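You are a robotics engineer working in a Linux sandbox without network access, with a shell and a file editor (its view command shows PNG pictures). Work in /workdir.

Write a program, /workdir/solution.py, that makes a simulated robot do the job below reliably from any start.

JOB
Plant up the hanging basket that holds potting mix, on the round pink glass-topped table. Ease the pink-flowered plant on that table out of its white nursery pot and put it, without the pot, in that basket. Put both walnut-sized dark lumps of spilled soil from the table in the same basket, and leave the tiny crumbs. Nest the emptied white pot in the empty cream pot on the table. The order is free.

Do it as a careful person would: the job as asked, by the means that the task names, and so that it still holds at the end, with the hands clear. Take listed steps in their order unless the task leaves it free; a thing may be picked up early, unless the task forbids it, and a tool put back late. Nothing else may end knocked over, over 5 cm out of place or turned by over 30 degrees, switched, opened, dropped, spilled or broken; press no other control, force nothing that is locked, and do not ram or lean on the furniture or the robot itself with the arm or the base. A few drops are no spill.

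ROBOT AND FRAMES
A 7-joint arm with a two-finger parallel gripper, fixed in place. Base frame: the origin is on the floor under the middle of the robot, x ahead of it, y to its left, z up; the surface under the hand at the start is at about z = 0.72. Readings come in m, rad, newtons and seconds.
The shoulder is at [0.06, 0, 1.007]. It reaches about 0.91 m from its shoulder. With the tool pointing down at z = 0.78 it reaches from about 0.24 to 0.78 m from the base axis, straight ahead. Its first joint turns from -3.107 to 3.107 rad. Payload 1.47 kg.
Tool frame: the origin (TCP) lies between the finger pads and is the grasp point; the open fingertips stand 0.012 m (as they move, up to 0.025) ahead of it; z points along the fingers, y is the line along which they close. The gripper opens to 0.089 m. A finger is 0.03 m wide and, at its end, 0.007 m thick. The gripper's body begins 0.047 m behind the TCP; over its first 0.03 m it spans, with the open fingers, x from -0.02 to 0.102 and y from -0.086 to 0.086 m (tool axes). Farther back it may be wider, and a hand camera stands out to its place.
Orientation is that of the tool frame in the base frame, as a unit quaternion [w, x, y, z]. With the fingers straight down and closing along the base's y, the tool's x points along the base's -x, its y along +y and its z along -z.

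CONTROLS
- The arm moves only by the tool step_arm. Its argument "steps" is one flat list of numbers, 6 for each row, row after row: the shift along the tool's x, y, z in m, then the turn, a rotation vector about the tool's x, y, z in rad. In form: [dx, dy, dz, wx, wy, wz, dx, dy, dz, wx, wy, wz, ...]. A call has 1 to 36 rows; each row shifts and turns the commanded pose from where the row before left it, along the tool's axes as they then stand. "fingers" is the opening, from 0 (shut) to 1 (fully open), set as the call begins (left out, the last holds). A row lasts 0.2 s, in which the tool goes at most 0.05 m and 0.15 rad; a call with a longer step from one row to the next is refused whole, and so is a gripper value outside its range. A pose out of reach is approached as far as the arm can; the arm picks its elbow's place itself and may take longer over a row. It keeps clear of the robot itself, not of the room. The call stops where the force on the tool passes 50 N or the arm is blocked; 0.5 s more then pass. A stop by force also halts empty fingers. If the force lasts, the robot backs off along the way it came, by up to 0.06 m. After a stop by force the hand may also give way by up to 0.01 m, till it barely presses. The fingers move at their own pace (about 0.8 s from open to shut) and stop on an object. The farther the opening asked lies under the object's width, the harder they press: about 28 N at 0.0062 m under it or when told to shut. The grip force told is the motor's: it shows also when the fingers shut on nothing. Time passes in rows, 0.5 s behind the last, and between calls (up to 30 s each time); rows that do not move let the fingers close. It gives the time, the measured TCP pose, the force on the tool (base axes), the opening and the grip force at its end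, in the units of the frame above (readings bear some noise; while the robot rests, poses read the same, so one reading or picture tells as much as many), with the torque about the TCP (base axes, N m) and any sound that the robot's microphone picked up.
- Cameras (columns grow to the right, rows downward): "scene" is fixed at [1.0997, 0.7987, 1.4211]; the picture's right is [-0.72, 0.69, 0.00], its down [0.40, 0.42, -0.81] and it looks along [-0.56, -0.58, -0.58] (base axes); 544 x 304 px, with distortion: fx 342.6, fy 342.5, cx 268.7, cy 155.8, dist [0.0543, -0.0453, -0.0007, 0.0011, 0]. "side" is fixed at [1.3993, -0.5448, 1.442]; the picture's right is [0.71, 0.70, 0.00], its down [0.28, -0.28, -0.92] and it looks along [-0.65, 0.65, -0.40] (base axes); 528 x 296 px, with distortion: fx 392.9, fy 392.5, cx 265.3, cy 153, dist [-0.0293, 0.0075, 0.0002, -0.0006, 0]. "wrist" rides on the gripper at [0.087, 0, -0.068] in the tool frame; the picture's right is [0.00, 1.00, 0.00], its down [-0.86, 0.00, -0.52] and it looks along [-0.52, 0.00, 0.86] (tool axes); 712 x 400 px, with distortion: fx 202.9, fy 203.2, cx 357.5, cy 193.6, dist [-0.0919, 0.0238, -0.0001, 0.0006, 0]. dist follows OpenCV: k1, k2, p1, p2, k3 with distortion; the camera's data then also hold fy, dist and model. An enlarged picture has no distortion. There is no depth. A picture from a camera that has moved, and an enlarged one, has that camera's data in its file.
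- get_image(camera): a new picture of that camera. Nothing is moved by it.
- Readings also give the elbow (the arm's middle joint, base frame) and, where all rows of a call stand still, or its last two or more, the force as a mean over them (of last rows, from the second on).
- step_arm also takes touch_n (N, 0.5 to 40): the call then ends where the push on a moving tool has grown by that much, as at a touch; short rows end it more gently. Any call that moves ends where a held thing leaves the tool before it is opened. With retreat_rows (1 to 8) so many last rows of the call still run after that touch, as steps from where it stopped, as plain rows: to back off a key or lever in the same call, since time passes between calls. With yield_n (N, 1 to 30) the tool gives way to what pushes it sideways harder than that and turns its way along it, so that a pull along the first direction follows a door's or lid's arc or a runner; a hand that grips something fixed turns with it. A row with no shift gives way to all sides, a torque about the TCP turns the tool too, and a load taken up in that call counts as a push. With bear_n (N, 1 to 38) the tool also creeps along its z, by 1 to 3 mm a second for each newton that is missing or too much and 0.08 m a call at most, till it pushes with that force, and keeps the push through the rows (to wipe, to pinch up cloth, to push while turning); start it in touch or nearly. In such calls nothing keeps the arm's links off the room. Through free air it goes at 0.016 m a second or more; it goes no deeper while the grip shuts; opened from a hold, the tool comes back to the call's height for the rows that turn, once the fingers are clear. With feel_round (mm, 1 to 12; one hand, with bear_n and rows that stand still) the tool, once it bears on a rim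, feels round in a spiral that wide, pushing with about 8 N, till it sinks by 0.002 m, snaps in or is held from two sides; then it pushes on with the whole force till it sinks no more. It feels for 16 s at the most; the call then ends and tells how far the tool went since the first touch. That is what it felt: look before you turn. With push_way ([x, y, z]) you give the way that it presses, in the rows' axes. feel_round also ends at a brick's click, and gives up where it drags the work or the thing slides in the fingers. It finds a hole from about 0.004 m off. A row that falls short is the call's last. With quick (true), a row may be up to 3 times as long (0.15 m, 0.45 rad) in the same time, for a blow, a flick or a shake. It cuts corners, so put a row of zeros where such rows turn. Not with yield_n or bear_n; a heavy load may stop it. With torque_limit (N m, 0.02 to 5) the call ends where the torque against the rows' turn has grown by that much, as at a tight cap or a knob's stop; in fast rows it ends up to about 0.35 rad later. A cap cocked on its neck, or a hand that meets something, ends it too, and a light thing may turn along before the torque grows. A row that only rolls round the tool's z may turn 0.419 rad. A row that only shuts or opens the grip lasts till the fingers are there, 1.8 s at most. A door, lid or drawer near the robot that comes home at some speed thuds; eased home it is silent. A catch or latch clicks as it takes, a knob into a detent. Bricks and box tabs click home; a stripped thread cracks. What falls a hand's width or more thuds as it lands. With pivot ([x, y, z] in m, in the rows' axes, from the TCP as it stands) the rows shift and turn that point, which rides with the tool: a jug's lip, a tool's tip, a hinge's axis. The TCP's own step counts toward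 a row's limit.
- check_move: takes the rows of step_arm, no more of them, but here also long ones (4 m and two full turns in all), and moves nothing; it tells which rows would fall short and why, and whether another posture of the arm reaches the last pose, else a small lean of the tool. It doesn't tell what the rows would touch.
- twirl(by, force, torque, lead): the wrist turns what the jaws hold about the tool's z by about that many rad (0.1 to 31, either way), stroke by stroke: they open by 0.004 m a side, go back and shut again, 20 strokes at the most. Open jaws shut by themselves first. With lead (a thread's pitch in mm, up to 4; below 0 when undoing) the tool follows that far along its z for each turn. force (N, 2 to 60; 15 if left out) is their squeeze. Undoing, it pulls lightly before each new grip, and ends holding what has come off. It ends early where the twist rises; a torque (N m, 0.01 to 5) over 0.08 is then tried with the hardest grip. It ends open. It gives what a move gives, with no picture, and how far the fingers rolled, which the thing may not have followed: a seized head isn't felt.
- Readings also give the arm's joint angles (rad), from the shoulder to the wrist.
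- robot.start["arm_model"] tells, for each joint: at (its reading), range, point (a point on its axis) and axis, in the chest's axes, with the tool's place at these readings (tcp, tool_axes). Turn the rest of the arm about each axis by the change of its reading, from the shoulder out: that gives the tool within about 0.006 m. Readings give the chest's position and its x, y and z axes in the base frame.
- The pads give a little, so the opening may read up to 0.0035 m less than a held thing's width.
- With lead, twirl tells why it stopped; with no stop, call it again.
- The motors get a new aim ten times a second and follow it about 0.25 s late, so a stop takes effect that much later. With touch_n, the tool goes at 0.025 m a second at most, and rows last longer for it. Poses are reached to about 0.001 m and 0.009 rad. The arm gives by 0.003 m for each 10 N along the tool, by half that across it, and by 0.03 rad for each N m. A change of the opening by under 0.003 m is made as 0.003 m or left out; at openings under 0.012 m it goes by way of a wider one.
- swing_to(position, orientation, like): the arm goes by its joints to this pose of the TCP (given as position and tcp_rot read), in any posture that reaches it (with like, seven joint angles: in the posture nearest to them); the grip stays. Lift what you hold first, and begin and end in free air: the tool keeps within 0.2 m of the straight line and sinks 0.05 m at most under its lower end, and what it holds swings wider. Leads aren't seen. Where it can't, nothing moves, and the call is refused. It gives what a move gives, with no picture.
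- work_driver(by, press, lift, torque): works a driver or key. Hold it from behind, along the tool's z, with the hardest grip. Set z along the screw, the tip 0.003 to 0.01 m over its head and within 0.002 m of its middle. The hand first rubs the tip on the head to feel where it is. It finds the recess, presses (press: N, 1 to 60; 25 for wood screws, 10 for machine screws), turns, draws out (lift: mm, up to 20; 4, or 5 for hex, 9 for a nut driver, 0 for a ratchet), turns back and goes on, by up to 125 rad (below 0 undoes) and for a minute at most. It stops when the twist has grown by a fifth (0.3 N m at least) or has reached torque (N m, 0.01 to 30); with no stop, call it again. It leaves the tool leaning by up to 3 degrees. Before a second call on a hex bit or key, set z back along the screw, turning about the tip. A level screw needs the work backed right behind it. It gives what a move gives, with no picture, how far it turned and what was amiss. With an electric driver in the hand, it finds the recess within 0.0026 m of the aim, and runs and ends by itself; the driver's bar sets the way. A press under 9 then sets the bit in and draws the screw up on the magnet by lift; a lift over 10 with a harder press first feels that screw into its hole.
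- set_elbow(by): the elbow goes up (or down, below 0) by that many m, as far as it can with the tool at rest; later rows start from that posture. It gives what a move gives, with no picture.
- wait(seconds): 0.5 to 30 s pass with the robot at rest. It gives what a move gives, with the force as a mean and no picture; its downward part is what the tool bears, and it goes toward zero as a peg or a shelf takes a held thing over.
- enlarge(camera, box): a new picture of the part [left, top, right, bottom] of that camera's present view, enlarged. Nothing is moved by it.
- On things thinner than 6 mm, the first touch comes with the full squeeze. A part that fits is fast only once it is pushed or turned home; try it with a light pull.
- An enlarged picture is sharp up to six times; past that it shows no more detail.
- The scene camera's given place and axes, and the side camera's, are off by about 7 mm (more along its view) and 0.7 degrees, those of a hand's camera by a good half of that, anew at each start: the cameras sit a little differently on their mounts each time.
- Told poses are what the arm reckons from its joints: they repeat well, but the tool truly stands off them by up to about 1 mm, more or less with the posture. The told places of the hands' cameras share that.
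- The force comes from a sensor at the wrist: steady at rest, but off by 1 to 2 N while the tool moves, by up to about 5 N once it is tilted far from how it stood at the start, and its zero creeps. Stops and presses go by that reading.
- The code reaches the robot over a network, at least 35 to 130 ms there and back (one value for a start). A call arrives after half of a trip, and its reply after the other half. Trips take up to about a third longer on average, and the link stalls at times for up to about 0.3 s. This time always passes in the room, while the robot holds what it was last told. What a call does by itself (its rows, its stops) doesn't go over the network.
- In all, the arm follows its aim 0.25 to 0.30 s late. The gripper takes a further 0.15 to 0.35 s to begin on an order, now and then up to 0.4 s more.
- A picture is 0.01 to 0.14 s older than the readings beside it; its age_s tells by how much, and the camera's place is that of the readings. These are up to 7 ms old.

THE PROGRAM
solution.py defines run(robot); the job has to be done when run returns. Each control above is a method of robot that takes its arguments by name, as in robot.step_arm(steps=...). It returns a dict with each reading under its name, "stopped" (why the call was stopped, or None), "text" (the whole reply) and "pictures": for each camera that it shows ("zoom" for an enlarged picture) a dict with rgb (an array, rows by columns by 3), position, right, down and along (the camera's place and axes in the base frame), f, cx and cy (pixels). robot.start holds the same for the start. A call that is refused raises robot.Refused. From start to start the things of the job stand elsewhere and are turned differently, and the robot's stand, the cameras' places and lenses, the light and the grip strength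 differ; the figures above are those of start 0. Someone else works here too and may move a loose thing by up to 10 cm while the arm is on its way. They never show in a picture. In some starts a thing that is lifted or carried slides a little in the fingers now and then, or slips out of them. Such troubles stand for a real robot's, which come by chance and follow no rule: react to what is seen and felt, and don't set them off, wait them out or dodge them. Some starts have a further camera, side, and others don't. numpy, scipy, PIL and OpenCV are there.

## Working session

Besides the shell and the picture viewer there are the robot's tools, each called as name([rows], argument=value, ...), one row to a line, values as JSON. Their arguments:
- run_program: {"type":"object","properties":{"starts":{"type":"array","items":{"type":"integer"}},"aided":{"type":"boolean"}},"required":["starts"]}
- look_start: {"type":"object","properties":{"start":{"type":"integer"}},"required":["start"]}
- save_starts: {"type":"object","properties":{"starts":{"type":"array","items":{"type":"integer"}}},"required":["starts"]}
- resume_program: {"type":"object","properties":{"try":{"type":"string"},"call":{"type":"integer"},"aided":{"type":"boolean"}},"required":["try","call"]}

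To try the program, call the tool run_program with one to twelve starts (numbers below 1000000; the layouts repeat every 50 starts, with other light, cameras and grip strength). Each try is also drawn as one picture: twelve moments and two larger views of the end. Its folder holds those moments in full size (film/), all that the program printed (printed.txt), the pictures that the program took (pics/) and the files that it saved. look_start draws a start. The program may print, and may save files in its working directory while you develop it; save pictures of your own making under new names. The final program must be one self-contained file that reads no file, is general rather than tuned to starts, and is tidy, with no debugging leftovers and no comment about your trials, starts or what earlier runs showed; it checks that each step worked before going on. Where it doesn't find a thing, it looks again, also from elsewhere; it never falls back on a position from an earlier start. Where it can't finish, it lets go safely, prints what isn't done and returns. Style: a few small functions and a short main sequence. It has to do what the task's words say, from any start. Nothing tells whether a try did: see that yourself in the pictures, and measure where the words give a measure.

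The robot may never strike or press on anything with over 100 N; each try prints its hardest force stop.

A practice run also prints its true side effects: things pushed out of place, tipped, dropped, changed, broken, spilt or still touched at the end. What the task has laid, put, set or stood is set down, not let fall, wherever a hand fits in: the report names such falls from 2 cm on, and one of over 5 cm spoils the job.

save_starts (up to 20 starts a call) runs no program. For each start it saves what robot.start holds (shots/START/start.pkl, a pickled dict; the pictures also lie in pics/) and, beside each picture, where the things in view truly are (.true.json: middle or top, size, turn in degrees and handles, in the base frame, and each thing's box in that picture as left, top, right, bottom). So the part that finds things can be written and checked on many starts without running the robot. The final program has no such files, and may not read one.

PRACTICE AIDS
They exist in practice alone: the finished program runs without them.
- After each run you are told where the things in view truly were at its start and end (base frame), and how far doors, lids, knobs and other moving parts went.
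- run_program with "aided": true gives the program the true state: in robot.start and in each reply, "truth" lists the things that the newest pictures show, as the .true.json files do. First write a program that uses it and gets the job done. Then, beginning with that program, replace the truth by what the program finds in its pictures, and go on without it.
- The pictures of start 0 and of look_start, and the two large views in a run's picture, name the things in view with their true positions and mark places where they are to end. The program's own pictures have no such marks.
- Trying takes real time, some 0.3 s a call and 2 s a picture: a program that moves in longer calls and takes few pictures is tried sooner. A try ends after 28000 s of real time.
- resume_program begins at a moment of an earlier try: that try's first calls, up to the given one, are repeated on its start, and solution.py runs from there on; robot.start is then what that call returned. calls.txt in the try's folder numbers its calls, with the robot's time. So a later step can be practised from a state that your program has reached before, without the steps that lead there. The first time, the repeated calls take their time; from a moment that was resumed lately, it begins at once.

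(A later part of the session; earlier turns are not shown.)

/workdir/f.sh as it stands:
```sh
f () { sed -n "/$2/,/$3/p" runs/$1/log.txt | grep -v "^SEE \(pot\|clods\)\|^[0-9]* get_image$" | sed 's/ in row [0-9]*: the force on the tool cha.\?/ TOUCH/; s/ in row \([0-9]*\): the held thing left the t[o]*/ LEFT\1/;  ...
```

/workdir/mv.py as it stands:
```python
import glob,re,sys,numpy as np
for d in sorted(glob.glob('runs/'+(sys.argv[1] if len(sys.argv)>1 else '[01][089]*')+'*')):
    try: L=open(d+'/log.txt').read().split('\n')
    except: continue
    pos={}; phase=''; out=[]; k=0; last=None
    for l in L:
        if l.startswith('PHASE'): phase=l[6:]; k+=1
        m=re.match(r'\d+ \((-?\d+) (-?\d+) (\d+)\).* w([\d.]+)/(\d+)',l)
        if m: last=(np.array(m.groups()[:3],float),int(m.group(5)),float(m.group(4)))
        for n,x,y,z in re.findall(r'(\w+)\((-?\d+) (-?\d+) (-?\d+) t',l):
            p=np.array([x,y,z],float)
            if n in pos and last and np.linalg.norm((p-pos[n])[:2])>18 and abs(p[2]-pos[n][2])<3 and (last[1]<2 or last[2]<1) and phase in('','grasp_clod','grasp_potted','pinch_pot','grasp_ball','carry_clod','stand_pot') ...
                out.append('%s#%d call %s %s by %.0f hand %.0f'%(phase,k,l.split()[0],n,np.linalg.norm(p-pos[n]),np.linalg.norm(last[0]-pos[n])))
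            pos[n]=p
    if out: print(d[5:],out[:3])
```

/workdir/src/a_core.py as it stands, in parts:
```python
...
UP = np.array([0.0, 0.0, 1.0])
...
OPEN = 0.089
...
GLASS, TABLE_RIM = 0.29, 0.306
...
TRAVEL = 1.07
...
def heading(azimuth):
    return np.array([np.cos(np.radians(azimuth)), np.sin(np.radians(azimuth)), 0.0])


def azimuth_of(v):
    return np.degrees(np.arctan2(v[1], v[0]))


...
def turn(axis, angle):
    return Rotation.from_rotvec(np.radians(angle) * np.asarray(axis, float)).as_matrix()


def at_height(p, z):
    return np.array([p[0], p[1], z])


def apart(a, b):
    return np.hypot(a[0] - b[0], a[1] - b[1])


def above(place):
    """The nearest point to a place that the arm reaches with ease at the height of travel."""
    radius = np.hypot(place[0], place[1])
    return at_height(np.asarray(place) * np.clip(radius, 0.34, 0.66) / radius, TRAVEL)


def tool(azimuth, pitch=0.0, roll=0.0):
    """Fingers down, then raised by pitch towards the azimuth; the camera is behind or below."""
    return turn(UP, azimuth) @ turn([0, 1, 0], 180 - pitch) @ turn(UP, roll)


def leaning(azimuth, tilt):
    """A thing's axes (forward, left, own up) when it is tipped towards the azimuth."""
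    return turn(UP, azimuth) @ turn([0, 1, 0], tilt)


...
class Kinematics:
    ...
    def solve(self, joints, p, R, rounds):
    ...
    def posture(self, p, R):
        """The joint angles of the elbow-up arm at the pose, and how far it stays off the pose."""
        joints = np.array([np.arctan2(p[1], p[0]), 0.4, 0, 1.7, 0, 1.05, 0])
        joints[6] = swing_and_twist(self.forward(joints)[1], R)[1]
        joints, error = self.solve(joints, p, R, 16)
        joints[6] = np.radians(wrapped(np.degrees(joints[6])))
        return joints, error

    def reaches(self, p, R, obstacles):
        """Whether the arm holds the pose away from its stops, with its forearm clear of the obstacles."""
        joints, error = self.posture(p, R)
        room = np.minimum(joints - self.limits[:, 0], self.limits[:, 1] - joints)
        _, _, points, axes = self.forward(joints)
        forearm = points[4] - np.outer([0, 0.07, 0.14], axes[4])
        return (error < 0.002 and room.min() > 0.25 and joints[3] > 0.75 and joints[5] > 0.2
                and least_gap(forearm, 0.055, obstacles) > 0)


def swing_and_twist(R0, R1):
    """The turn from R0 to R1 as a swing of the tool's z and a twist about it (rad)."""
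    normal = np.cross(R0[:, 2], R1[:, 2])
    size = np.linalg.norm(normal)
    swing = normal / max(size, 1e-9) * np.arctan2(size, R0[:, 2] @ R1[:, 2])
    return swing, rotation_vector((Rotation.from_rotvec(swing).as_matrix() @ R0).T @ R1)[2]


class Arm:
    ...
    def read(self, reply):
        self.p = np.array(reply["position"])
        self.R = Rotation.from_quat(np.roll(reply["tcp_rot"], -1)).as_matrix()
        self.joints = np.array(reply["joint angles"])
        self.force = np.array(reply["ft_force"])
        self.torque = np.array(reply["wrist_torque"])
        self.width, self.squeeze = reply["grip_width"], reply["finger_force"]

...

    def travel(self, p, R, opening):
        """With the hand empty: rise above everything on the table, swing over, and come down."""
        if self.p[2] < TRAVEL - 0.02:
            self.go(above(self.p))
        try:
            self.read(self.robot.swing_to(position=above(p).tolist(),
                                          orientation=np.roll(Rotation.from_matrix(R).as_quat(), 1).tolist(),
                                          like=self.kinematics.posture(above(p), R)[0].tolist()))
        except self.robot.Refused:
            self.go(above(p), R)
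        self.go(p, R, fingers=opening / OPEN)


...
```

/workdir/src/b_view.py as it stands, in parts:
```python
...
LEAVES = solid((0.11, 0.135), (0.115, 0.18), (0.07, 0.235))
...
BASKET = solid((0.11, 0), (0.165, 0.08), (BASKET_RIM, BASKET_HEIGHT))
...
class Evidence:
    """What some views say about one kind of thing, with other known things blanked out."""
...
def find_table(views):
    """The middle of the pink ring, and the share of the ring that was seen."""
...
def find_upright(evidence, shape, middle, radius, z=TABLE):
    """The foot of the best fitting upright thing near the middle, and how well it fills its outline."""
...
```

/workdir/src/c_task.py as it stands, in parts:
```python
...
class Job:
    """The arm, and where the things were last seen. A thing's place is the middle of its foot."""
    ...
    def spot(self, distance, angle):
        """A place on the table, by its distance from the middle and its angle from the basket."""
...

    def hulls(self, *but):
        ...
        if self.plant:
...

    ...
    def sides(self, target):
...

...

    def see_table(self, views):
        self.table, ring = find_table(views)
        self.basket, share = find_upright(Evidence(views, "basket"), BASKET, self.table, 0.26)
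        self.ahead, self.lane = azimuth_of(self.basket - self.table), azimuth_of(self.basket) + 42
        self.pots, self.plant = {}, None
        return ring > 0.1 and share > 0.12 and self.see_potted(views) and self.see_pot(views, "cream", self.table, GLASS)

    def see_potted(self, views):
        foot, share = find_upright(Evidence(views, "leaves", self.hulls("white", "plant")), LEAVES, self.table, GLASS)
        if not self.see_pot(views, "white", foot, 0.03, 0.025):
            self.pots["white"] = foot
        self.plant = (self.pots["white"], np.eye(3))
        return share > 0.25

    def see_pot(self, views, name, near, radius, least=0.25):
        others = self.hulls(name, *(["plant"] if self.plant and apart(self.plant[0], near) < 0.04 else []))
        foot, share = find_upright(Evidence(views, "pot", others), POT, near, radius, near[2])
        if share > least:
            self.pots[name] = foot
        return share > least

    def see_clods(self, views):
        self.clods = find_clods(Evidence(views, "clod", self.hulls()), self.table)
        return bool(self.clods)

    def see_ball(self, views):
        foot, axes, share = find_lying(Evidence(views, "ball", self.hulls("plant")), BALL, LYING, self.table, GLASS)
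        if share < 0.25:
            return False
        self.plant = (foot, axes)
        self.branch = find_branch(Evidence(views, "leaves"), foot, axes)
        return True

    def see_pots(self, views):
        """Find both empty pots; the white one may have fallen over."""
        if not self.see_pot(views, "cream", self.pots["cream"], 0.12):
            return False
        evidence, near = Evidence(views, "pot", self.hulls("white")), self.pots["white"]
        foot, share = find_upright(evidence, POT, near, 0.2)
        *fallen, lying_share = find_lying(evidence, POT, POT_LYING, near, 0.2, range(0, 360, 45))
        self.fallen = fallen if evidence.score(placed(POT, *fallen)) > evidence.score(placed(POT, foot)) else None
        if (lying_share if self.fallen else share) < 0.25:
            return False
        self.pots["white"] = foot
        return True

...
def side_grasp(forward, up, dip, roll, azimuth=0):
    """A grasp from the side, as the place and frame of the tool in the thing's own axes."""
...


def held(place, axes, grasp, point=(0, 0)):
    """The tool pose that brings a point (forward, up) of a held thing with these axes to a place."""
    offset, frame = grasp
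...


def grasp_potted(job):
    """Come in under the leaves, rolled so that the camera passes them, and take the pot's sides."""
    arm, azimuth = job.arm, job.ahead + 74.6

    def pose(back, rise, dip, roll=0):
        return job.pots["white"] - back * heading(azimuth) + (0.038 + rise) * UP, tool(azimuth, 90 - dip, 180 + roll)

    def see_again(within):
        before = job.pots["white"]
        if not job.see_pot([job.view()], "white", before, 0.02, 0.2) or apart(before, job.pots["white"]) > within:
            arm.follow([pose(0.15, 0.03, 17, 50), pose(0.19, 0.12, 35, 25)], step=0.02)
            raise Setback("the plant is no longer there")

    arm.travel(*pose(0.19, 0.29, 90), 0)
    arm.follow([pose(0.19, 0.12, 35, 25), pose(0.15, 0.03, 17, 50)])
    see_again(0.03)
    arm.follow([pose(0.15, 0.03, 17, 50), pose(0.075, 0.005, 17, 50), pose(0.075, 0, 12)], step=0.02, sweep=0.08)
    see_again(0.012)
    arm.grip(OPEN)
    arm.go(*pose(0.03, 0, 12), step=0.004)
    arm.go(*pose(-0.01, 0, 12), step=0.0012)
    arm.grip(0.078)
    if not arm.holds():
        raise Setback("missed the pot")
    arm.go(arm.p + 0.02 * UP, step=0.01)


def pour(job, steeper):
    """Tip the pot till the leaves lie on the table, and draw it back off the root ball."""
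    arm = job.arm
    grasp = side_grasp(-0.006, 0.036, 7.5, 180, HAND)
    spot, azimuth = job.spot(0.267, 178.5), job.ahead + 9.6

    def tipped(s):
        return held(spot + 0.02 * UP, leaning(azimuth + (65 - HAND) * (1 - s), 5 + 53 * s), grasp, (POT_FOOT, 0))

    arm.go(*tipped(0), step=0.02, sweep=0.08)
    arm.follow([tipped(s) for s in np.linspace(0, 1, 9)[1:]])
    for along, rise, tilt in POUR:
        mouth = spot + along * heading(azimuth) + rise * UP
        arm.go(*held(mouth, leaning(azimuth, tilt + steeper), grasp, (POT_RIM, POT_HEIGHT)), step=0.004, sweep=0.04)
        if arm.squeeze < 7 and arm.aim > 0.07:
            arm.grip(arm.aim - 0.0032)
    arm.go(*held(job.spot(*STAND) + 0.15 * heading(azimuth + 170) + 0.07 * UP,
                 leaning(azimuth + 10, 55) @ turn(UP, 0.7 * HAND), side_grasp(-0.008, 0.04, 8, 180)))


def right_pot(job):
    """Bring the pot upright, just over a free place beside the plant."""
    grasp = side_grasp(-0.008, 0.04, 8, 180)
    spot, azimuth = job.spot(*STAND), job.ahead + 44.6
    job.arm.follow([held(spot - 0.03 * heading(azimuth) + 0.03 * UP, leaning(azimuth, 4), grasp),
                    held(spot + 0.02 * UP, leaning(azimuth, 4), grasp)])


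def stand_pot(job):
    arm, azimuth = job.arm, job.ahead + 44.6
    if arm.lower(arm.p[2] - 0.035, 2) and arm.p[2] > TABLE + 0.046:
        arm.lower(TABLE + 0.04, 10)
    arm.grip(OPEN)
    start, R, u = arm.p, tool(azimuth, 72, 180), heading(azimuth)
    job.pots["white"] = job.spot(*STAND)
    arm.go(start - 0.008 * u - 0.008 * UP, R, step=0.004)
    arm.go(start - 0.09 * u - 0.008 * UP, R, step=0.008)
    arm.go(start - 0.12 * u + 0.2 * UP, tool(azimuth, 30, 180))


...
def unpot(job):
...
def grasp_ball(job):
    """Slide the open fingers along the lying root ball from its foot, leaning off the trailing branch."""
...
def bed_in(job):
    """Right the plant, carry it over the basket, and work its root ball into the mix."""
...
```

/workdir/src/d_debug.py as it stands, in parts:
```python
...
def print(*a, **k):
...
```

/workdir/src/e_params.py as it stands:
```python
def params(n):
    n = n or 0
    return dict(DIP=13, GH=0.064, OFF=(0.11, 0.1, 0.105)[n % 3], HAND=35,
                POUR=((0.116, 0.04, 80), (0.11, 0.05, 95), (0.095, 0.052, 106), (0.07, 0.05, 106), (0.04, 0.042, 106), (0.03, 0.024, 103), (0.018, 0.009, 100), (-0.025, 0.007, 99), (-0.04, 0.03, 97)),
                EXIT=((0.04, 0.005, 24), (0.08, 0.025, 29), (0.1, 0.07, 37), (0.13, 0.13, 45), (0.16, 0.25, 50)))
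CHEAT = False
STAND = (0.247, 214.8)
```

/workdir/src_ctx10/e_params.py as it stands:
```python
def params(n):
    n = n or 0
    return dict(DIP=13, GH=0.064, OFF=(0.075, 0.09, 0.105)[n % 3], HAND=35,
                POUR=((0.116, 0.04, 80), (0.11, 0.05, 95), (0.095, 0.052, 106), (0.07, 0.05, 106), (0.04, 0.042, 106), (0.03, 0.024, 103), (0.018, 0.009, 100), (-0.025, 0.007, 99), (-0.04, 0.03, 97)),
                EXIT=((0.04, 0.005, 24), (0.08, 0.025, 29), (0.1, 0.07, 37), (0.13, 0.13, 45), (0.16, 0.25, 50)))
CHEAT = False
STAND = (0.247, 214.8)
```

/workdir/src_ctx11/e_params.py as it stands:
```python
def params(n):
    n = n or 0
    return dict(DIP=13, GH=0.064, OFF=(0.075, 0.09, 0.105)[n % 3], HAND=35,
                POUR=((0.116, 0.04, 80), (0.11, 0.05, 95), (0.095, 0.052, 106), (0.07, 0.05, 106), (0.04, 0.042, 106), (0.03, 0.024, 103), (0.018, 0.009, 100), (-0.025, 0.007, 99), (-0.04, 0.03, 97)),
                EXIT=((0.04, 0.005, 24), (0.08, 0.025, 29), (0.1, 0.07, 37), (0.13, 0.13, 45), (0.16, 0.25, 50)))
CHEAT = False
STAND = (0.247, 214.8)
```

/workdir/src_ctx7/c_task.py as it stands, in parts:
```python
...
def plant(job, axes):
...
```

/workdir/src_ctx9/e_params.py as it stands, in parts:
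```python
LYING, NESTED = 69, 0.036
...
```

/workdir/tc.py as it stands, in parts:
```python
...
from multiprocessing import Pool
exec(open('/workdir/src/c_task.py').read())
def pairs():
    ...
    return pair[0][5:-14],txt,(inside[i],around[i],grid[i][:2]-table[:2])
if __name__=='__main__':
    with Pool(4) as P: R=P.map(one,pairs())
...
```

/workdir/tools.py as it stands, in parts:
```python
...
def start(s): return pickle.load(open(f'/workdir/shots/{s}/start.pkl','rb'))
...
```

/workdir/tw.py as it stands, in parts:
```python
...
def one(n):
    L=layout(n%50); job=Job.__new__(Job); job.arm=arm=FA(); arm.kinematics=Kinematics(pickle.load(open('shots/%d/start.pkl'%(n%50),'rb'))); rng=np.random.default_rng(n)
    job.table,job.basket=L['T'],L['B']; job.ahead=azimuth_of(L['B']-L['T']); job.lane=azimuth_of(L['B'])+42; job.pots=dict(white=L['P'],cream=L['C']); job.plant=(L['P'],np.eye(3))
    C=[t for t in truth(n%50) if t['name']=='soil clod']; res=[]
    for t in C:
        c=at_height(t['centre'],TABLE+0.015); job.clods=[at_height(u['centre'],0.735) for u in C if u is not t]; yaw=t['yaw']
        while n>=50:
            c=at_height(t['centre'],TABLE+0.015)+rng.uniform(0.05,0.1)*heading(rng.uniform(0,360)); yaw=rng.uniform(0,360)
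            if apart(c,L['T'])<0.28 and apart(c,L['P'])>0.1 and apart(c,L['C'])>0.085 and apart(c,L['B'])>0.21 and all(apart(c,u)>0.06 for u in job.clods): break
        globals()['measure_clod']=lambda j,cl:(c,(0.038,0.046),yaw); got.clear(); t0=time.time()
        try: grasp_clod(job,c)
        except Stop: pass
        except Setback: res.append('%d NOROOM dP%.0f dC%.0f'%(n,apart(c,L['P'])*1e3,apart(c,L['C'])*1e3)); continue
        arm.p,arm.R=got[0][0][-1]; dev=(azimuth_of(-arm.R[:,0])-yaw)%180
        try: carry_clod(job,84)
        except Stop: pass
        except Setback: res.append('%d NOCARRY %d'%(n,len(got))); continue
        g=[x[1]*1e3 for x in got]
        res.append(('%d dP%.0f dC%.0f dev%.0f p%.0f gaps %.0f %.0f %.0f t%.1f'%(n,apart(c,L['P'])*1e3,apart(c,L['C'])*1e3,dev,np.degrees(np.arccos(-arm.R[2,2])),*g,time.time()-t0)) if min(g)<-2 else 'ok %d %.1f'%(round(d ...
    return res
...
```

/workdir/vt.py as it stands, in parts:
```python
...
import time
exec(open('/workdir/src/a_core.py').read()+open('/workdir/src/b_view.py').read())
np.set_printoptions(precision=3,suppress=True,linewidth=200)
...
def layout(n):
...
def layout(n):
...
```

```bash
cd /workdir && python3 - <<'EOF'
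p='src/c_task.py'; s=open(p).read()
old=s[s.index("    def see_table(self, views):"):s.index("    def see_pot(self, views, name")]
new='''    def see_table(self, views):
        self.table, ring = find_table(views)
        self.pots, self.plant = {}, None
        if ring < 0.1 or not self.see_basket(views):
            return False
        self.ahead = azimuth_of(self.basket - self.table)
        return self.see_potted(views) and self.see_pot(views, "cream", self.table, GLASS)

    def see_basket(self, views):
        foot, share = find_upright(Evidence(views, "basket"), BASKET, self.table, 0.26)
        if share < 0.12 or apart(foot, self.table) > GLASS:
            return False
        self.basket, self.lane = foot, azimuth_of(foot) + 42
        return True

    def see_potted(self, views):
        foot, share = find_upright(Evidence(views, "leaves", self.hulls("white", "plant")), LEAVES, self.table, GLASS)
        if share < 0.25:
            return False
        if not self.see_pot(views, "white", foot, 0.03, 0.025):
            self.pots["white"] = foot
        self.plant = (self.pots["white"], np.eye(3))
        return True

'''
s=s.replace(old,new)
s=s.replace("""    def see_clods(self, views):
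""","""    def see_clods(self, views):
        self.see_basket(views)
        self.see_potted(views)
        self.see_pot(views, "cream", self.pots["cream"], 0.12)
""")
s=s.replace("""        if not self.see_pot(views, "cream", self.pots["cream"], 0.12):
            return False
        evidence""","""        self.see_basket(views)
        if not self.see_pot(views, "cream", self.pots["cream"], 0.12):
            return False
        evidence""")
open(p,'w').write(s)
EOF
cat > tk.py <<'EOF'
from vt import *
import sys
exec(open('/workdir/src/c_task.py').read()+open('/workdir/src/e_params.py').read()); globals().update(params(0))
class FA:
    squeeze=20; width=0.085; aim=0.078; force=np.zeros(3)
    def __init__(s,K): s.kinematics=K; s.rec=[]; s.q=None; s.p=None; s.R=None
    def to(s,p,R,fresh=False):
        K=s.kinematics
        if fresh or s.q is None: s.q,e=K.posture(p,R)
        else:
            for t in np.linspace(0,1,5)[1:]:
                Rm=Slerp([0,1],Rotation.from_matrix([s.R,R]))(t).as_matrix(); s.q,e=K.solve(s.q,s.p+t*(p-s.p),Rm,8)
        s.p,s.R=np.array(p),R; f=sys._getframe(2); f=f.f_back if f.f_code.co_name in('go','lower') else f
        s.rec.append((f.f_code.co_name,e,s.q.copy()))
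    def travel(s,p,R,w): s.to(above(p),R,True); s.to(p,R)
    def follow(s,P,**k):
        for p,R in P: s.to(p,R)
    def go(s,p,R=None,**k): s.follow([(p,s.R if R is None else R)])
    def lower(s,z,f): s.go(at_height(s.p,z)); return False
    def grip(s,w): pass
    def holds(s): return True
    def rest(s): pass
    def load(s): s.n=getattr(s,'n',9)-3; return s.n
def make(n):
    L=layout(n); job=Job.__new__(Job); job.arm=FA(Kinematics(pickle.load(open('shots/%d/start.pkl'%n,'rb'))))
    job.table,job.basket=L['T'],L['B']; job.ahead=azimuth_of(L['B']-L['T']); job.lane=azimuth_of(L['B'])+42; job.pots=dict(white=L['P'],cream=L['C']); job.plant=(L['P'],np.eye(3)); job.clods=[]
    job.view=lambda:None; job.see_pot=lambda *a:True; job.find=lambda *a:True; return job
def report(job,tag):
    out={}
    for n,e,q in job.arm.rec: out.setdefault(n,[]).append(np.r_[e,q])
    print(tag,*['%s e%.0f j4 %.2f j6 %.1f..%.1f j7 %.1f..%.1f |'%(n[:9],np.max(v,0)[0]*1e3,np.min(v,0)[4],np.min(v,0)[6],np.max(v,0)[6],np.min(v,0)[7],np.max(v,0)[7]) for n,v in out.items()])
def dry(n):
    job=make(n); unpot(job); job.plant=(job.spot(0.25,183)+0.03*UP,leaning(job.ahead+8,LYING)); job.branch=35
    globals()['Evidence']=lambda *a:None; globals()['find_lying']=lambda *a:(job.plant[0],0,1); job.hulls=lambda *a:0
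    grasp_ball(job); bed_in(job); report(job,n)
if __name__=='__main__':
    for n in (37,34,24,35,25): dry(n)
EOF
python3 tk.py
```

```text
37 grasp_pot e1 j4 0.38 j6 1.4..2.3 j7 -2.7..-1.6 | pour e0 j4 1.00 j6 1.3..2.2 j7 -2.7..-1.1 | right_pot e21 j4 0.37 j6 2.0..2.1 j7 -2.3..-2.2 | lower e14 j4 -0.29 j6 0.8..2.0 j7 -2.2..2.0 | stand_pot e64 j4 0.15 j6 1.9..2.0 j7 -2.2..-2.1 | grasp_bal e2 j4 -0.86 j6 2.4..2.5 j7 1.7..1.9 | bed_in e0 j4 -1.59 j6 0.6..2.5 j7 1.7..2.5 |
34 grasp_pot e0 j4 1.11 j6 1.4..2.0 j7 -2.7..-1.7 | pour e0 j4 1.42 j6 1.2..2.0 j7 -2.7..-0.9 | right_pot e0 j4 1.09 j6 1.8..1.8 j7 -2.5..-2.4 | lower e0 j4 0.53 j6 0.6..1.8 j7 -2.5..1.6 | stand_pot e0 j4 0.68 j6 1.5..1.9 j7 -2.5..-2.2 | grasp_bal e0 j4 1.05 j6 1.3..2.1 j7 1.6..1.8 | bed_in e18 j4 -0.03 j6 0.3..1.6 j7 0.6..2.2 |
24 grasp_pot e0 j4 1.30 j6 1.3..1.9 j7 -2.8..-1.8 | pour e0 j4 1.54 j6 1.2..1.9 j7 -2.8..-1.0 | right_pot e0 j4 1.20 j6 1.8..1.9 j7 -2.5..-2.5 | lower e0 j4 1.10 j6 0.6..1.8 j7 -2.6..1.2 | stand_pot e0 j4 0.86 j6 1.5..1.9 j7 -2.6..-2.3 | grasp_bal e0 j4 1.25 j6 1.2..2.1 j7 1.6..1.7 | bed_in e0 j4 1.00 j6 0.4..1.7 j7 0.5..2.0 |
35 grasp_pot e0 j4 1.61 j6 1.3..1.7 j7 -2.8..-1.8 | pour e0 j4 1.86 j6 1.1..1.7 j7 -2.8..-0.8 | right_pot e0 j4 1.64 j6 1.6..1.7 j7 -2.7..-2.6 | lower e0 j4 0.80 j6 0.6..1.6 j7 -2.7..1.4 | stand_pot e0 j4 1.46 j6 1.4..1.6 j7 -2.7..-2.2 | grasp_bal e0 j4 1.52 j6 1.1..2.0 j7 1.7..1.9 | bed_in e0 j4 0.59 j6 0.4..1.5 j7 0.5..2.1 |
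25 grasp_pot e0 j4 1.76 j6 1.3..1.7 j7 -2.9..-1.9 | pour e0 j4 1.96 j6 1.1..1.7 j7 -2.9..-0.9 | right_pot e0 j4 1.73 j6 1.6..1.7 j7 -2.7..-2.7 | lower e0 j4 1.21 j6 0.6..1.6 j7 -2.8..1.1 | stand_pot e0 j4 1.55 j6 1.4..1.7 j7 -2.7..-2.3 | grasp_bal e0 j4 1.67 j6 1.1..2.0 j7 1.6..1.8 | bed_in e0 j4 1.13 j6 0.5..1.6 j7 0.5..2.0 |
```

```bash
cd /workdir && python3 - <<'EOF'
p='src/a_core.py'; s=open(p).read()
s=s.replace('''    def reaches(self, p, R, obstacles):
        """Whether''','''    def at_ease(self, p, R):
        """Whether the arm holds the pose with its elbow well bent."""
        joints, error = self.posture(p, R)
        return error < 0.002 and joints[3] > 0.75

    def reaches(self, p, R, obstacles):
        """Whether''')
old=s[s.index("        try:\n            self.read(self.robot.swing_to"):s.index("        self.go(p, R, fingers=opening / OPEN)")]
new='''        upright = Rotation.from_rotvec(swing_and_twist(R, tool(0))[0]).as_matrix() @ R
        over = R if self.kinematics.at_ease(above(p), R) else upright
        try:
            self.read(self.robot.swing_to(position=above(p).tolist(),
                                          orientation=np.roll(Rotation.from_matrix(over).as_quat(), 1).tolist(),
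                                          like=self.kinematics.posture(above(p), over)[0].tolist()))
        except self.robot.Refused:
            self.go(above(p), over)
'''
s=s.replace(old,new)
s=s.replace('''        if self.p[2] < TRAVEL - 0.02:
            self.go(above(self.p))
        upright = Rotation.from_rotvec(swing_and_twist(R, tool(0))[0]).as_matrix() @ R
        over = R if self.kinematics.at_ease(above(p), R) else upright
''','''        if self.p[2] < TRAVEL - 0.02:
            self.go(above(self.p), self.aloft(self.p, self.R))
        over = self.aloft(p, R)
''')
s=s.replace('''    def travel(self, p, R, opening):''','''    def aloft(self, p, R):
        """The frame for the height of travel over a pose: its own, or with the fingers straight down."""
        if self.kinematics.at_ease(above(p), R):
            return R
        return Rotation.from_rotvec(swing_and_twist(R, tool(0))[0]).as_matrix() @ R

    def travel(self, p, R, opening):''')
open(p,'w').write(s)

p='src/c_task.py'; s=open(p).read()
old=s[s.index("def grasp_potted(job):"):s.index("    def see_again(within):")]
new='''def slew_to_reach(arm, pose_at, most):
    """By how much the hand's heading has to be turned to the right for a pose to be in easy reach."""
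    return next((slew for slew in range(0, most, 5) if arm.kinematics.at_ease(*pose_at(slew))), most)


def grasp_potted(job):
    """Come in under the leaves, rolled so that the camera passes them, and take the pot's sides."""
    arm = job.arm
    slew = slew_to_reach(arm, lambda by: held(job.pots["white"], np.eye(3),
                                              side_grasp(-0.15, 0.068, 17, 230, job.ahead + 74.6 - by)), 25)
    azimuth = job.ahead + 74.6 - slew

    def pose(back, rise, dip, roll=0):
        return job.pots["white"] - back * heading(azimuth) + (0.038 + rise) * UP, tool(azimuth, 90 - dip, 180 + roll)

'''
s=s.replace(old,new)
s=s.replace("""    arm.go(arm.p + 0.02 * UP, step=0.01)


def pour(job, steeper):""","""    arm.go(arm.p + 0.02 * UP, step=0.01)
    return HAND - slew


def pour(job, hand, steeper):""")
s=s.replace("grasp = side_grasp(-0.006, 0.036, 7.5, 180, HAND)","grasp = side_grasp(-0.006, 0.036, 7.5, 180, hand)")
s=s.replace("leaning(azimuth + (65 - HAND) * (1 - s), 5 + 53 * s)","leaning(azimuth + 30 * (1 - s), 5 + 53 * s)")
s=s.replace("leaning(azimuth + 10, 55) @ turn(UP, 0.7 * HAND), side_grasp","leaning(azimuth + 10, 55) @ turn(UP, 0.7 * hand), side_grasp")
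old=s[s.index("def right_pot(job):"):s.index("    if arm.lower(arm.p[2] - 0.035, 2)")]
new='''def stand_heading(job):
    def pose_at(slew):
        return held(job.spot(*STAND), np.eye(3), side_grasp(-0.1, 0.032, 18, 180, job.ahead + 44.6 - slew))

    return job.ahead + 44.6 - slew_to_reach(job.arm, pose_at, 40)


def right_pot(job):
    """Bring the pot upright, just over a free place beside the plant."""
    grasp = side_grasp(-0.008, 0.04, 8, 180)
    spot, azimuth = job.spot(*STAND), stand_heading(job)
    job.arm.follow([held(spot - 0.03 * heading(azimuth) + 0.03 * UP, leaning(azimuth, 4), grasp),
                    held(spot + 0.02 * UP, leaning(azimuth, 4), grasp)])


def stand_pot(job):
    arm, azimuth = job.arm, stand_heading(job)
'''
s=s.replace(old,new)
s=s.replace("""    arm, azimuth = job.arm, job.ahead + 44.6
    poses = [held(*job.fallen""","""    arm, azimuth = job.arm, stand_heading(job)
    poses = [held(*job.fallen""")
s=s.replace("    grasp_potted(job)\n    full","    hand = grasp_potted(job)\n    full").replace("pour(job, steeper)","pour(job, hand, steeper)")
open(p,'w').write(s)
p='tk.py'; s=open(p).read()
s=s.replace("def travel(s,p,R,w): s.to(above(p),R,True); s.to(p,R)","def travel(s,p,R,w): s.to(above(p),Arm.aloft(s,p,R),True); s.to(p,R)")
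s=s.replace("    for n in (37,34,24,35,25): dry(n)","""    seen=set()
    sl=slew_to_reach
    def slew_to_reach(*a): r=sl(*a); print(r,end=' '); return r
    for n in range(50):
        k=tuple(np.round(layout(n)['T'][:2],2))
        if k not in seen: seen.add(k); print(np.array(k),end=' '); dry(n)""")
s=s.replace("j4 %.2f j6 %.1f..%.1f j7 %.1f..%.1f |'%(n[:9],np.max(v,0)[0]*1e3,np.min(v,0)[4],np.min(v,0)[6],np.max(v,0)[6],np.min(v,0)[7],np.max(v,0)[7])","j4 %.2f|'%(n[:9],np.max(v,0)[0]*1e3,np.min(v,0)[4])")
open(p,'w').write(s)
EOF
python3 tk.py
```

```text
[0.58 0.24] 0 0 0 0 grasp_pot e0 j4 1.30| pour e0 j4 1.54| right_pot e0 j4 1.20| lower e0 j4 1.10| stand_pot e0 j4 0.86| grasp_bal e0 j4 1.25| bed_in e0 j4 1.00|
[0.54 0.34] 0 0 0 1 grasp_pot e0 j4 1.61| pour e0 j4 1.86| right_pot e0 j4 1.63| lower e0 j4 0.81| stand_pot e0 j4 1.46| grasp_bal e0 j4 1.52| bed_in e0 j4 0.60|
[0.51 0.31] 0 0 0 3 grasp_pot e0 j4 1.76| pour e0 j4 1.97| right_pot e0 j4 1.73| lower e0 j4 1.21| stand_pot e0 j4 1.55| grasp_bal e0 j4 1.68| bed_in e0 j4 1.13|
[0.54 0.27] 0 0 0 5 grasp_pot e0 j4 1.54| pour e0 j4 1.76| right_pot e0 j4 1.48| lower e0 j4 1.17| stand_pot e0 j4 1.26| grasp_bal e0 j4 1.48| bed_in e0 j4 1.08|
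[0.58 0.31] 0 0 0 6 grasp_pot e0 j4 1.40| pour e0 j4 1.67| right_pot e0 j4 1.40| lower e0 j4 0.71| stand_pot e0 j4 1.18| grasp_bal e0 j4 1.33| bed_in e2 j4 0.36|
[0.61 0.27] 0 5 5 34 grasp_pot e0 j4 1.11| pour e0 j4 1.42| right_pot e0 j4 1.25| lower e0 j4 0.53| stand_pot e0 j4 1.00| grasp_bal e0 j4 1.05| bed_in e18 j4 -0.03|
[0.34 0.53] 5 15 15 37 grasp_pot e0 j4 0.86| pour e0 j4 1.11| right_pot e0 j4 1.11| lower e0 j4 0.97| stand_pot e0 j4 0.77| grasp_bal e0 j4 1.32| bed_in e0 j4 0.85|
```

```bash
cd /workdir && grep -c "out of reach" runs/103_start3[1-6]/log.txt runs/102*/log.txt | grep -v ":0"; . ./f.sh; f 103_start34 "PHASE bed_in" "END" 23 200; cat > ta.py <<'EOF'
import tk
from tk import *
job=make(34); job.plant=(job.spot(0.25,183)+0.03*UP,leaning(job.ahead+8,LYING)); job.branch=35
tk.Evidence=lambda *a:None; tk.find_lying=lambda *a:(job.plant[0],0,1); job.hulls=lambda *a:0
grasp_ball(job); job.arm.rec.clear(); bed_in(job)
print([(i,round(e*1e3),round(q[3],2)) for i,(n,e,q) in enumerate(job.arm.rec) if q[3]<0.75 and (i<23 or i>36)])
EOF
python3 ta.py | sed 's/np.float64//g'
```

```text
runs/102_start23/log.txt:9
runs/102_start29/log.txt:3
PHASE bed_in
173 (446 131 877) F0,-1,-4 w83.5/16  pl(448 136 856 t5 y-62) sh[-15]
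174 (446 131 969) F0,-0,-3 w83.5/17  pl(448 136 948 t6 y-62) sh[-15]
175 (745 509 968) F0,-1,-4 w83.5/17  pl(748 513 949 t6 y-62) sh[-15]
176 (747 519 915) F0,-0,-3 w83.5/17  pl(749 520 895 t14 y-61) sh[-15]
177 (747 518 913) F0,-0,-3 w83.5/17  sh[-15]
178 (747 518 890) F-0,-1,-1 w83.5/17 TOUCH pl(749 520 870 t14 y-61) cl41(640 394 813 t24 y-1) sh[-15]
179 (747 518 891) F-0,-1,-1 w83.5/17  sh[-15]
180 (747 518 884) F-0,-1,-1 w83.5/17 TOUCH pl(749 519 864 t14 y-61) sh[-15]
181 (747 518 886) F0,-2,-1 w83.5/17  sh[-15]
182 (747 518 881) F0,-1,0 w83.5/16  pl(749 519 861 t15 y-62) sh[-14]
183 (748 518 876) F0,-1,0 w83.5/17  pl(750 519 856 t15 y-62) sh[-14]
184 (746 517 872) F2,-1,2 w83.5/16  pl(749 518 852 t15 y-62) sh[-15]
185 (747 516 867) F0,-1,4 w83.5/17  pl(748 517 847 t15 y-62) sh[-19]
186 (746 514 862) F0,-1,5 w83.5/16  pl(747 515 843 t15 y-61) sh[-20]
187 (745 512 859) F0,-1,7 w83.5/16  pl(747 513 840 t14 y-62) sh[-21]
188 (745 512 861) F1,-1,0 w88.7/0  pl(748 513 846 t14 y-60) sh[-13]
189 (733 473 856) F1,0,0 w88.7/0 
190 (721 435 884) F1,0,0 w88.7/0 
191 (714 417 929) F0,-0,-0 w88.7/0 
192 (706 388 989) F0,-0,0 w88.7/0 
193 (696 360 1110) F1,-0,0 w88.7/0 
194 (606 260 1070) F0,-0,-0 w88.7/0 
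[(17, 0, (0.63)), (18, 0, (0.53)), (19, 0, (0.53)), (20, 18, (0.38)), (21, 0, (0.7)), (22, 0, (0.52)), (37, 0, (0.7))]
```

```bash
cd /workdir && ./b.sh a_core.py b_view.py c_task.py e_params.py d_debug.py
```

```text
(no output)
```

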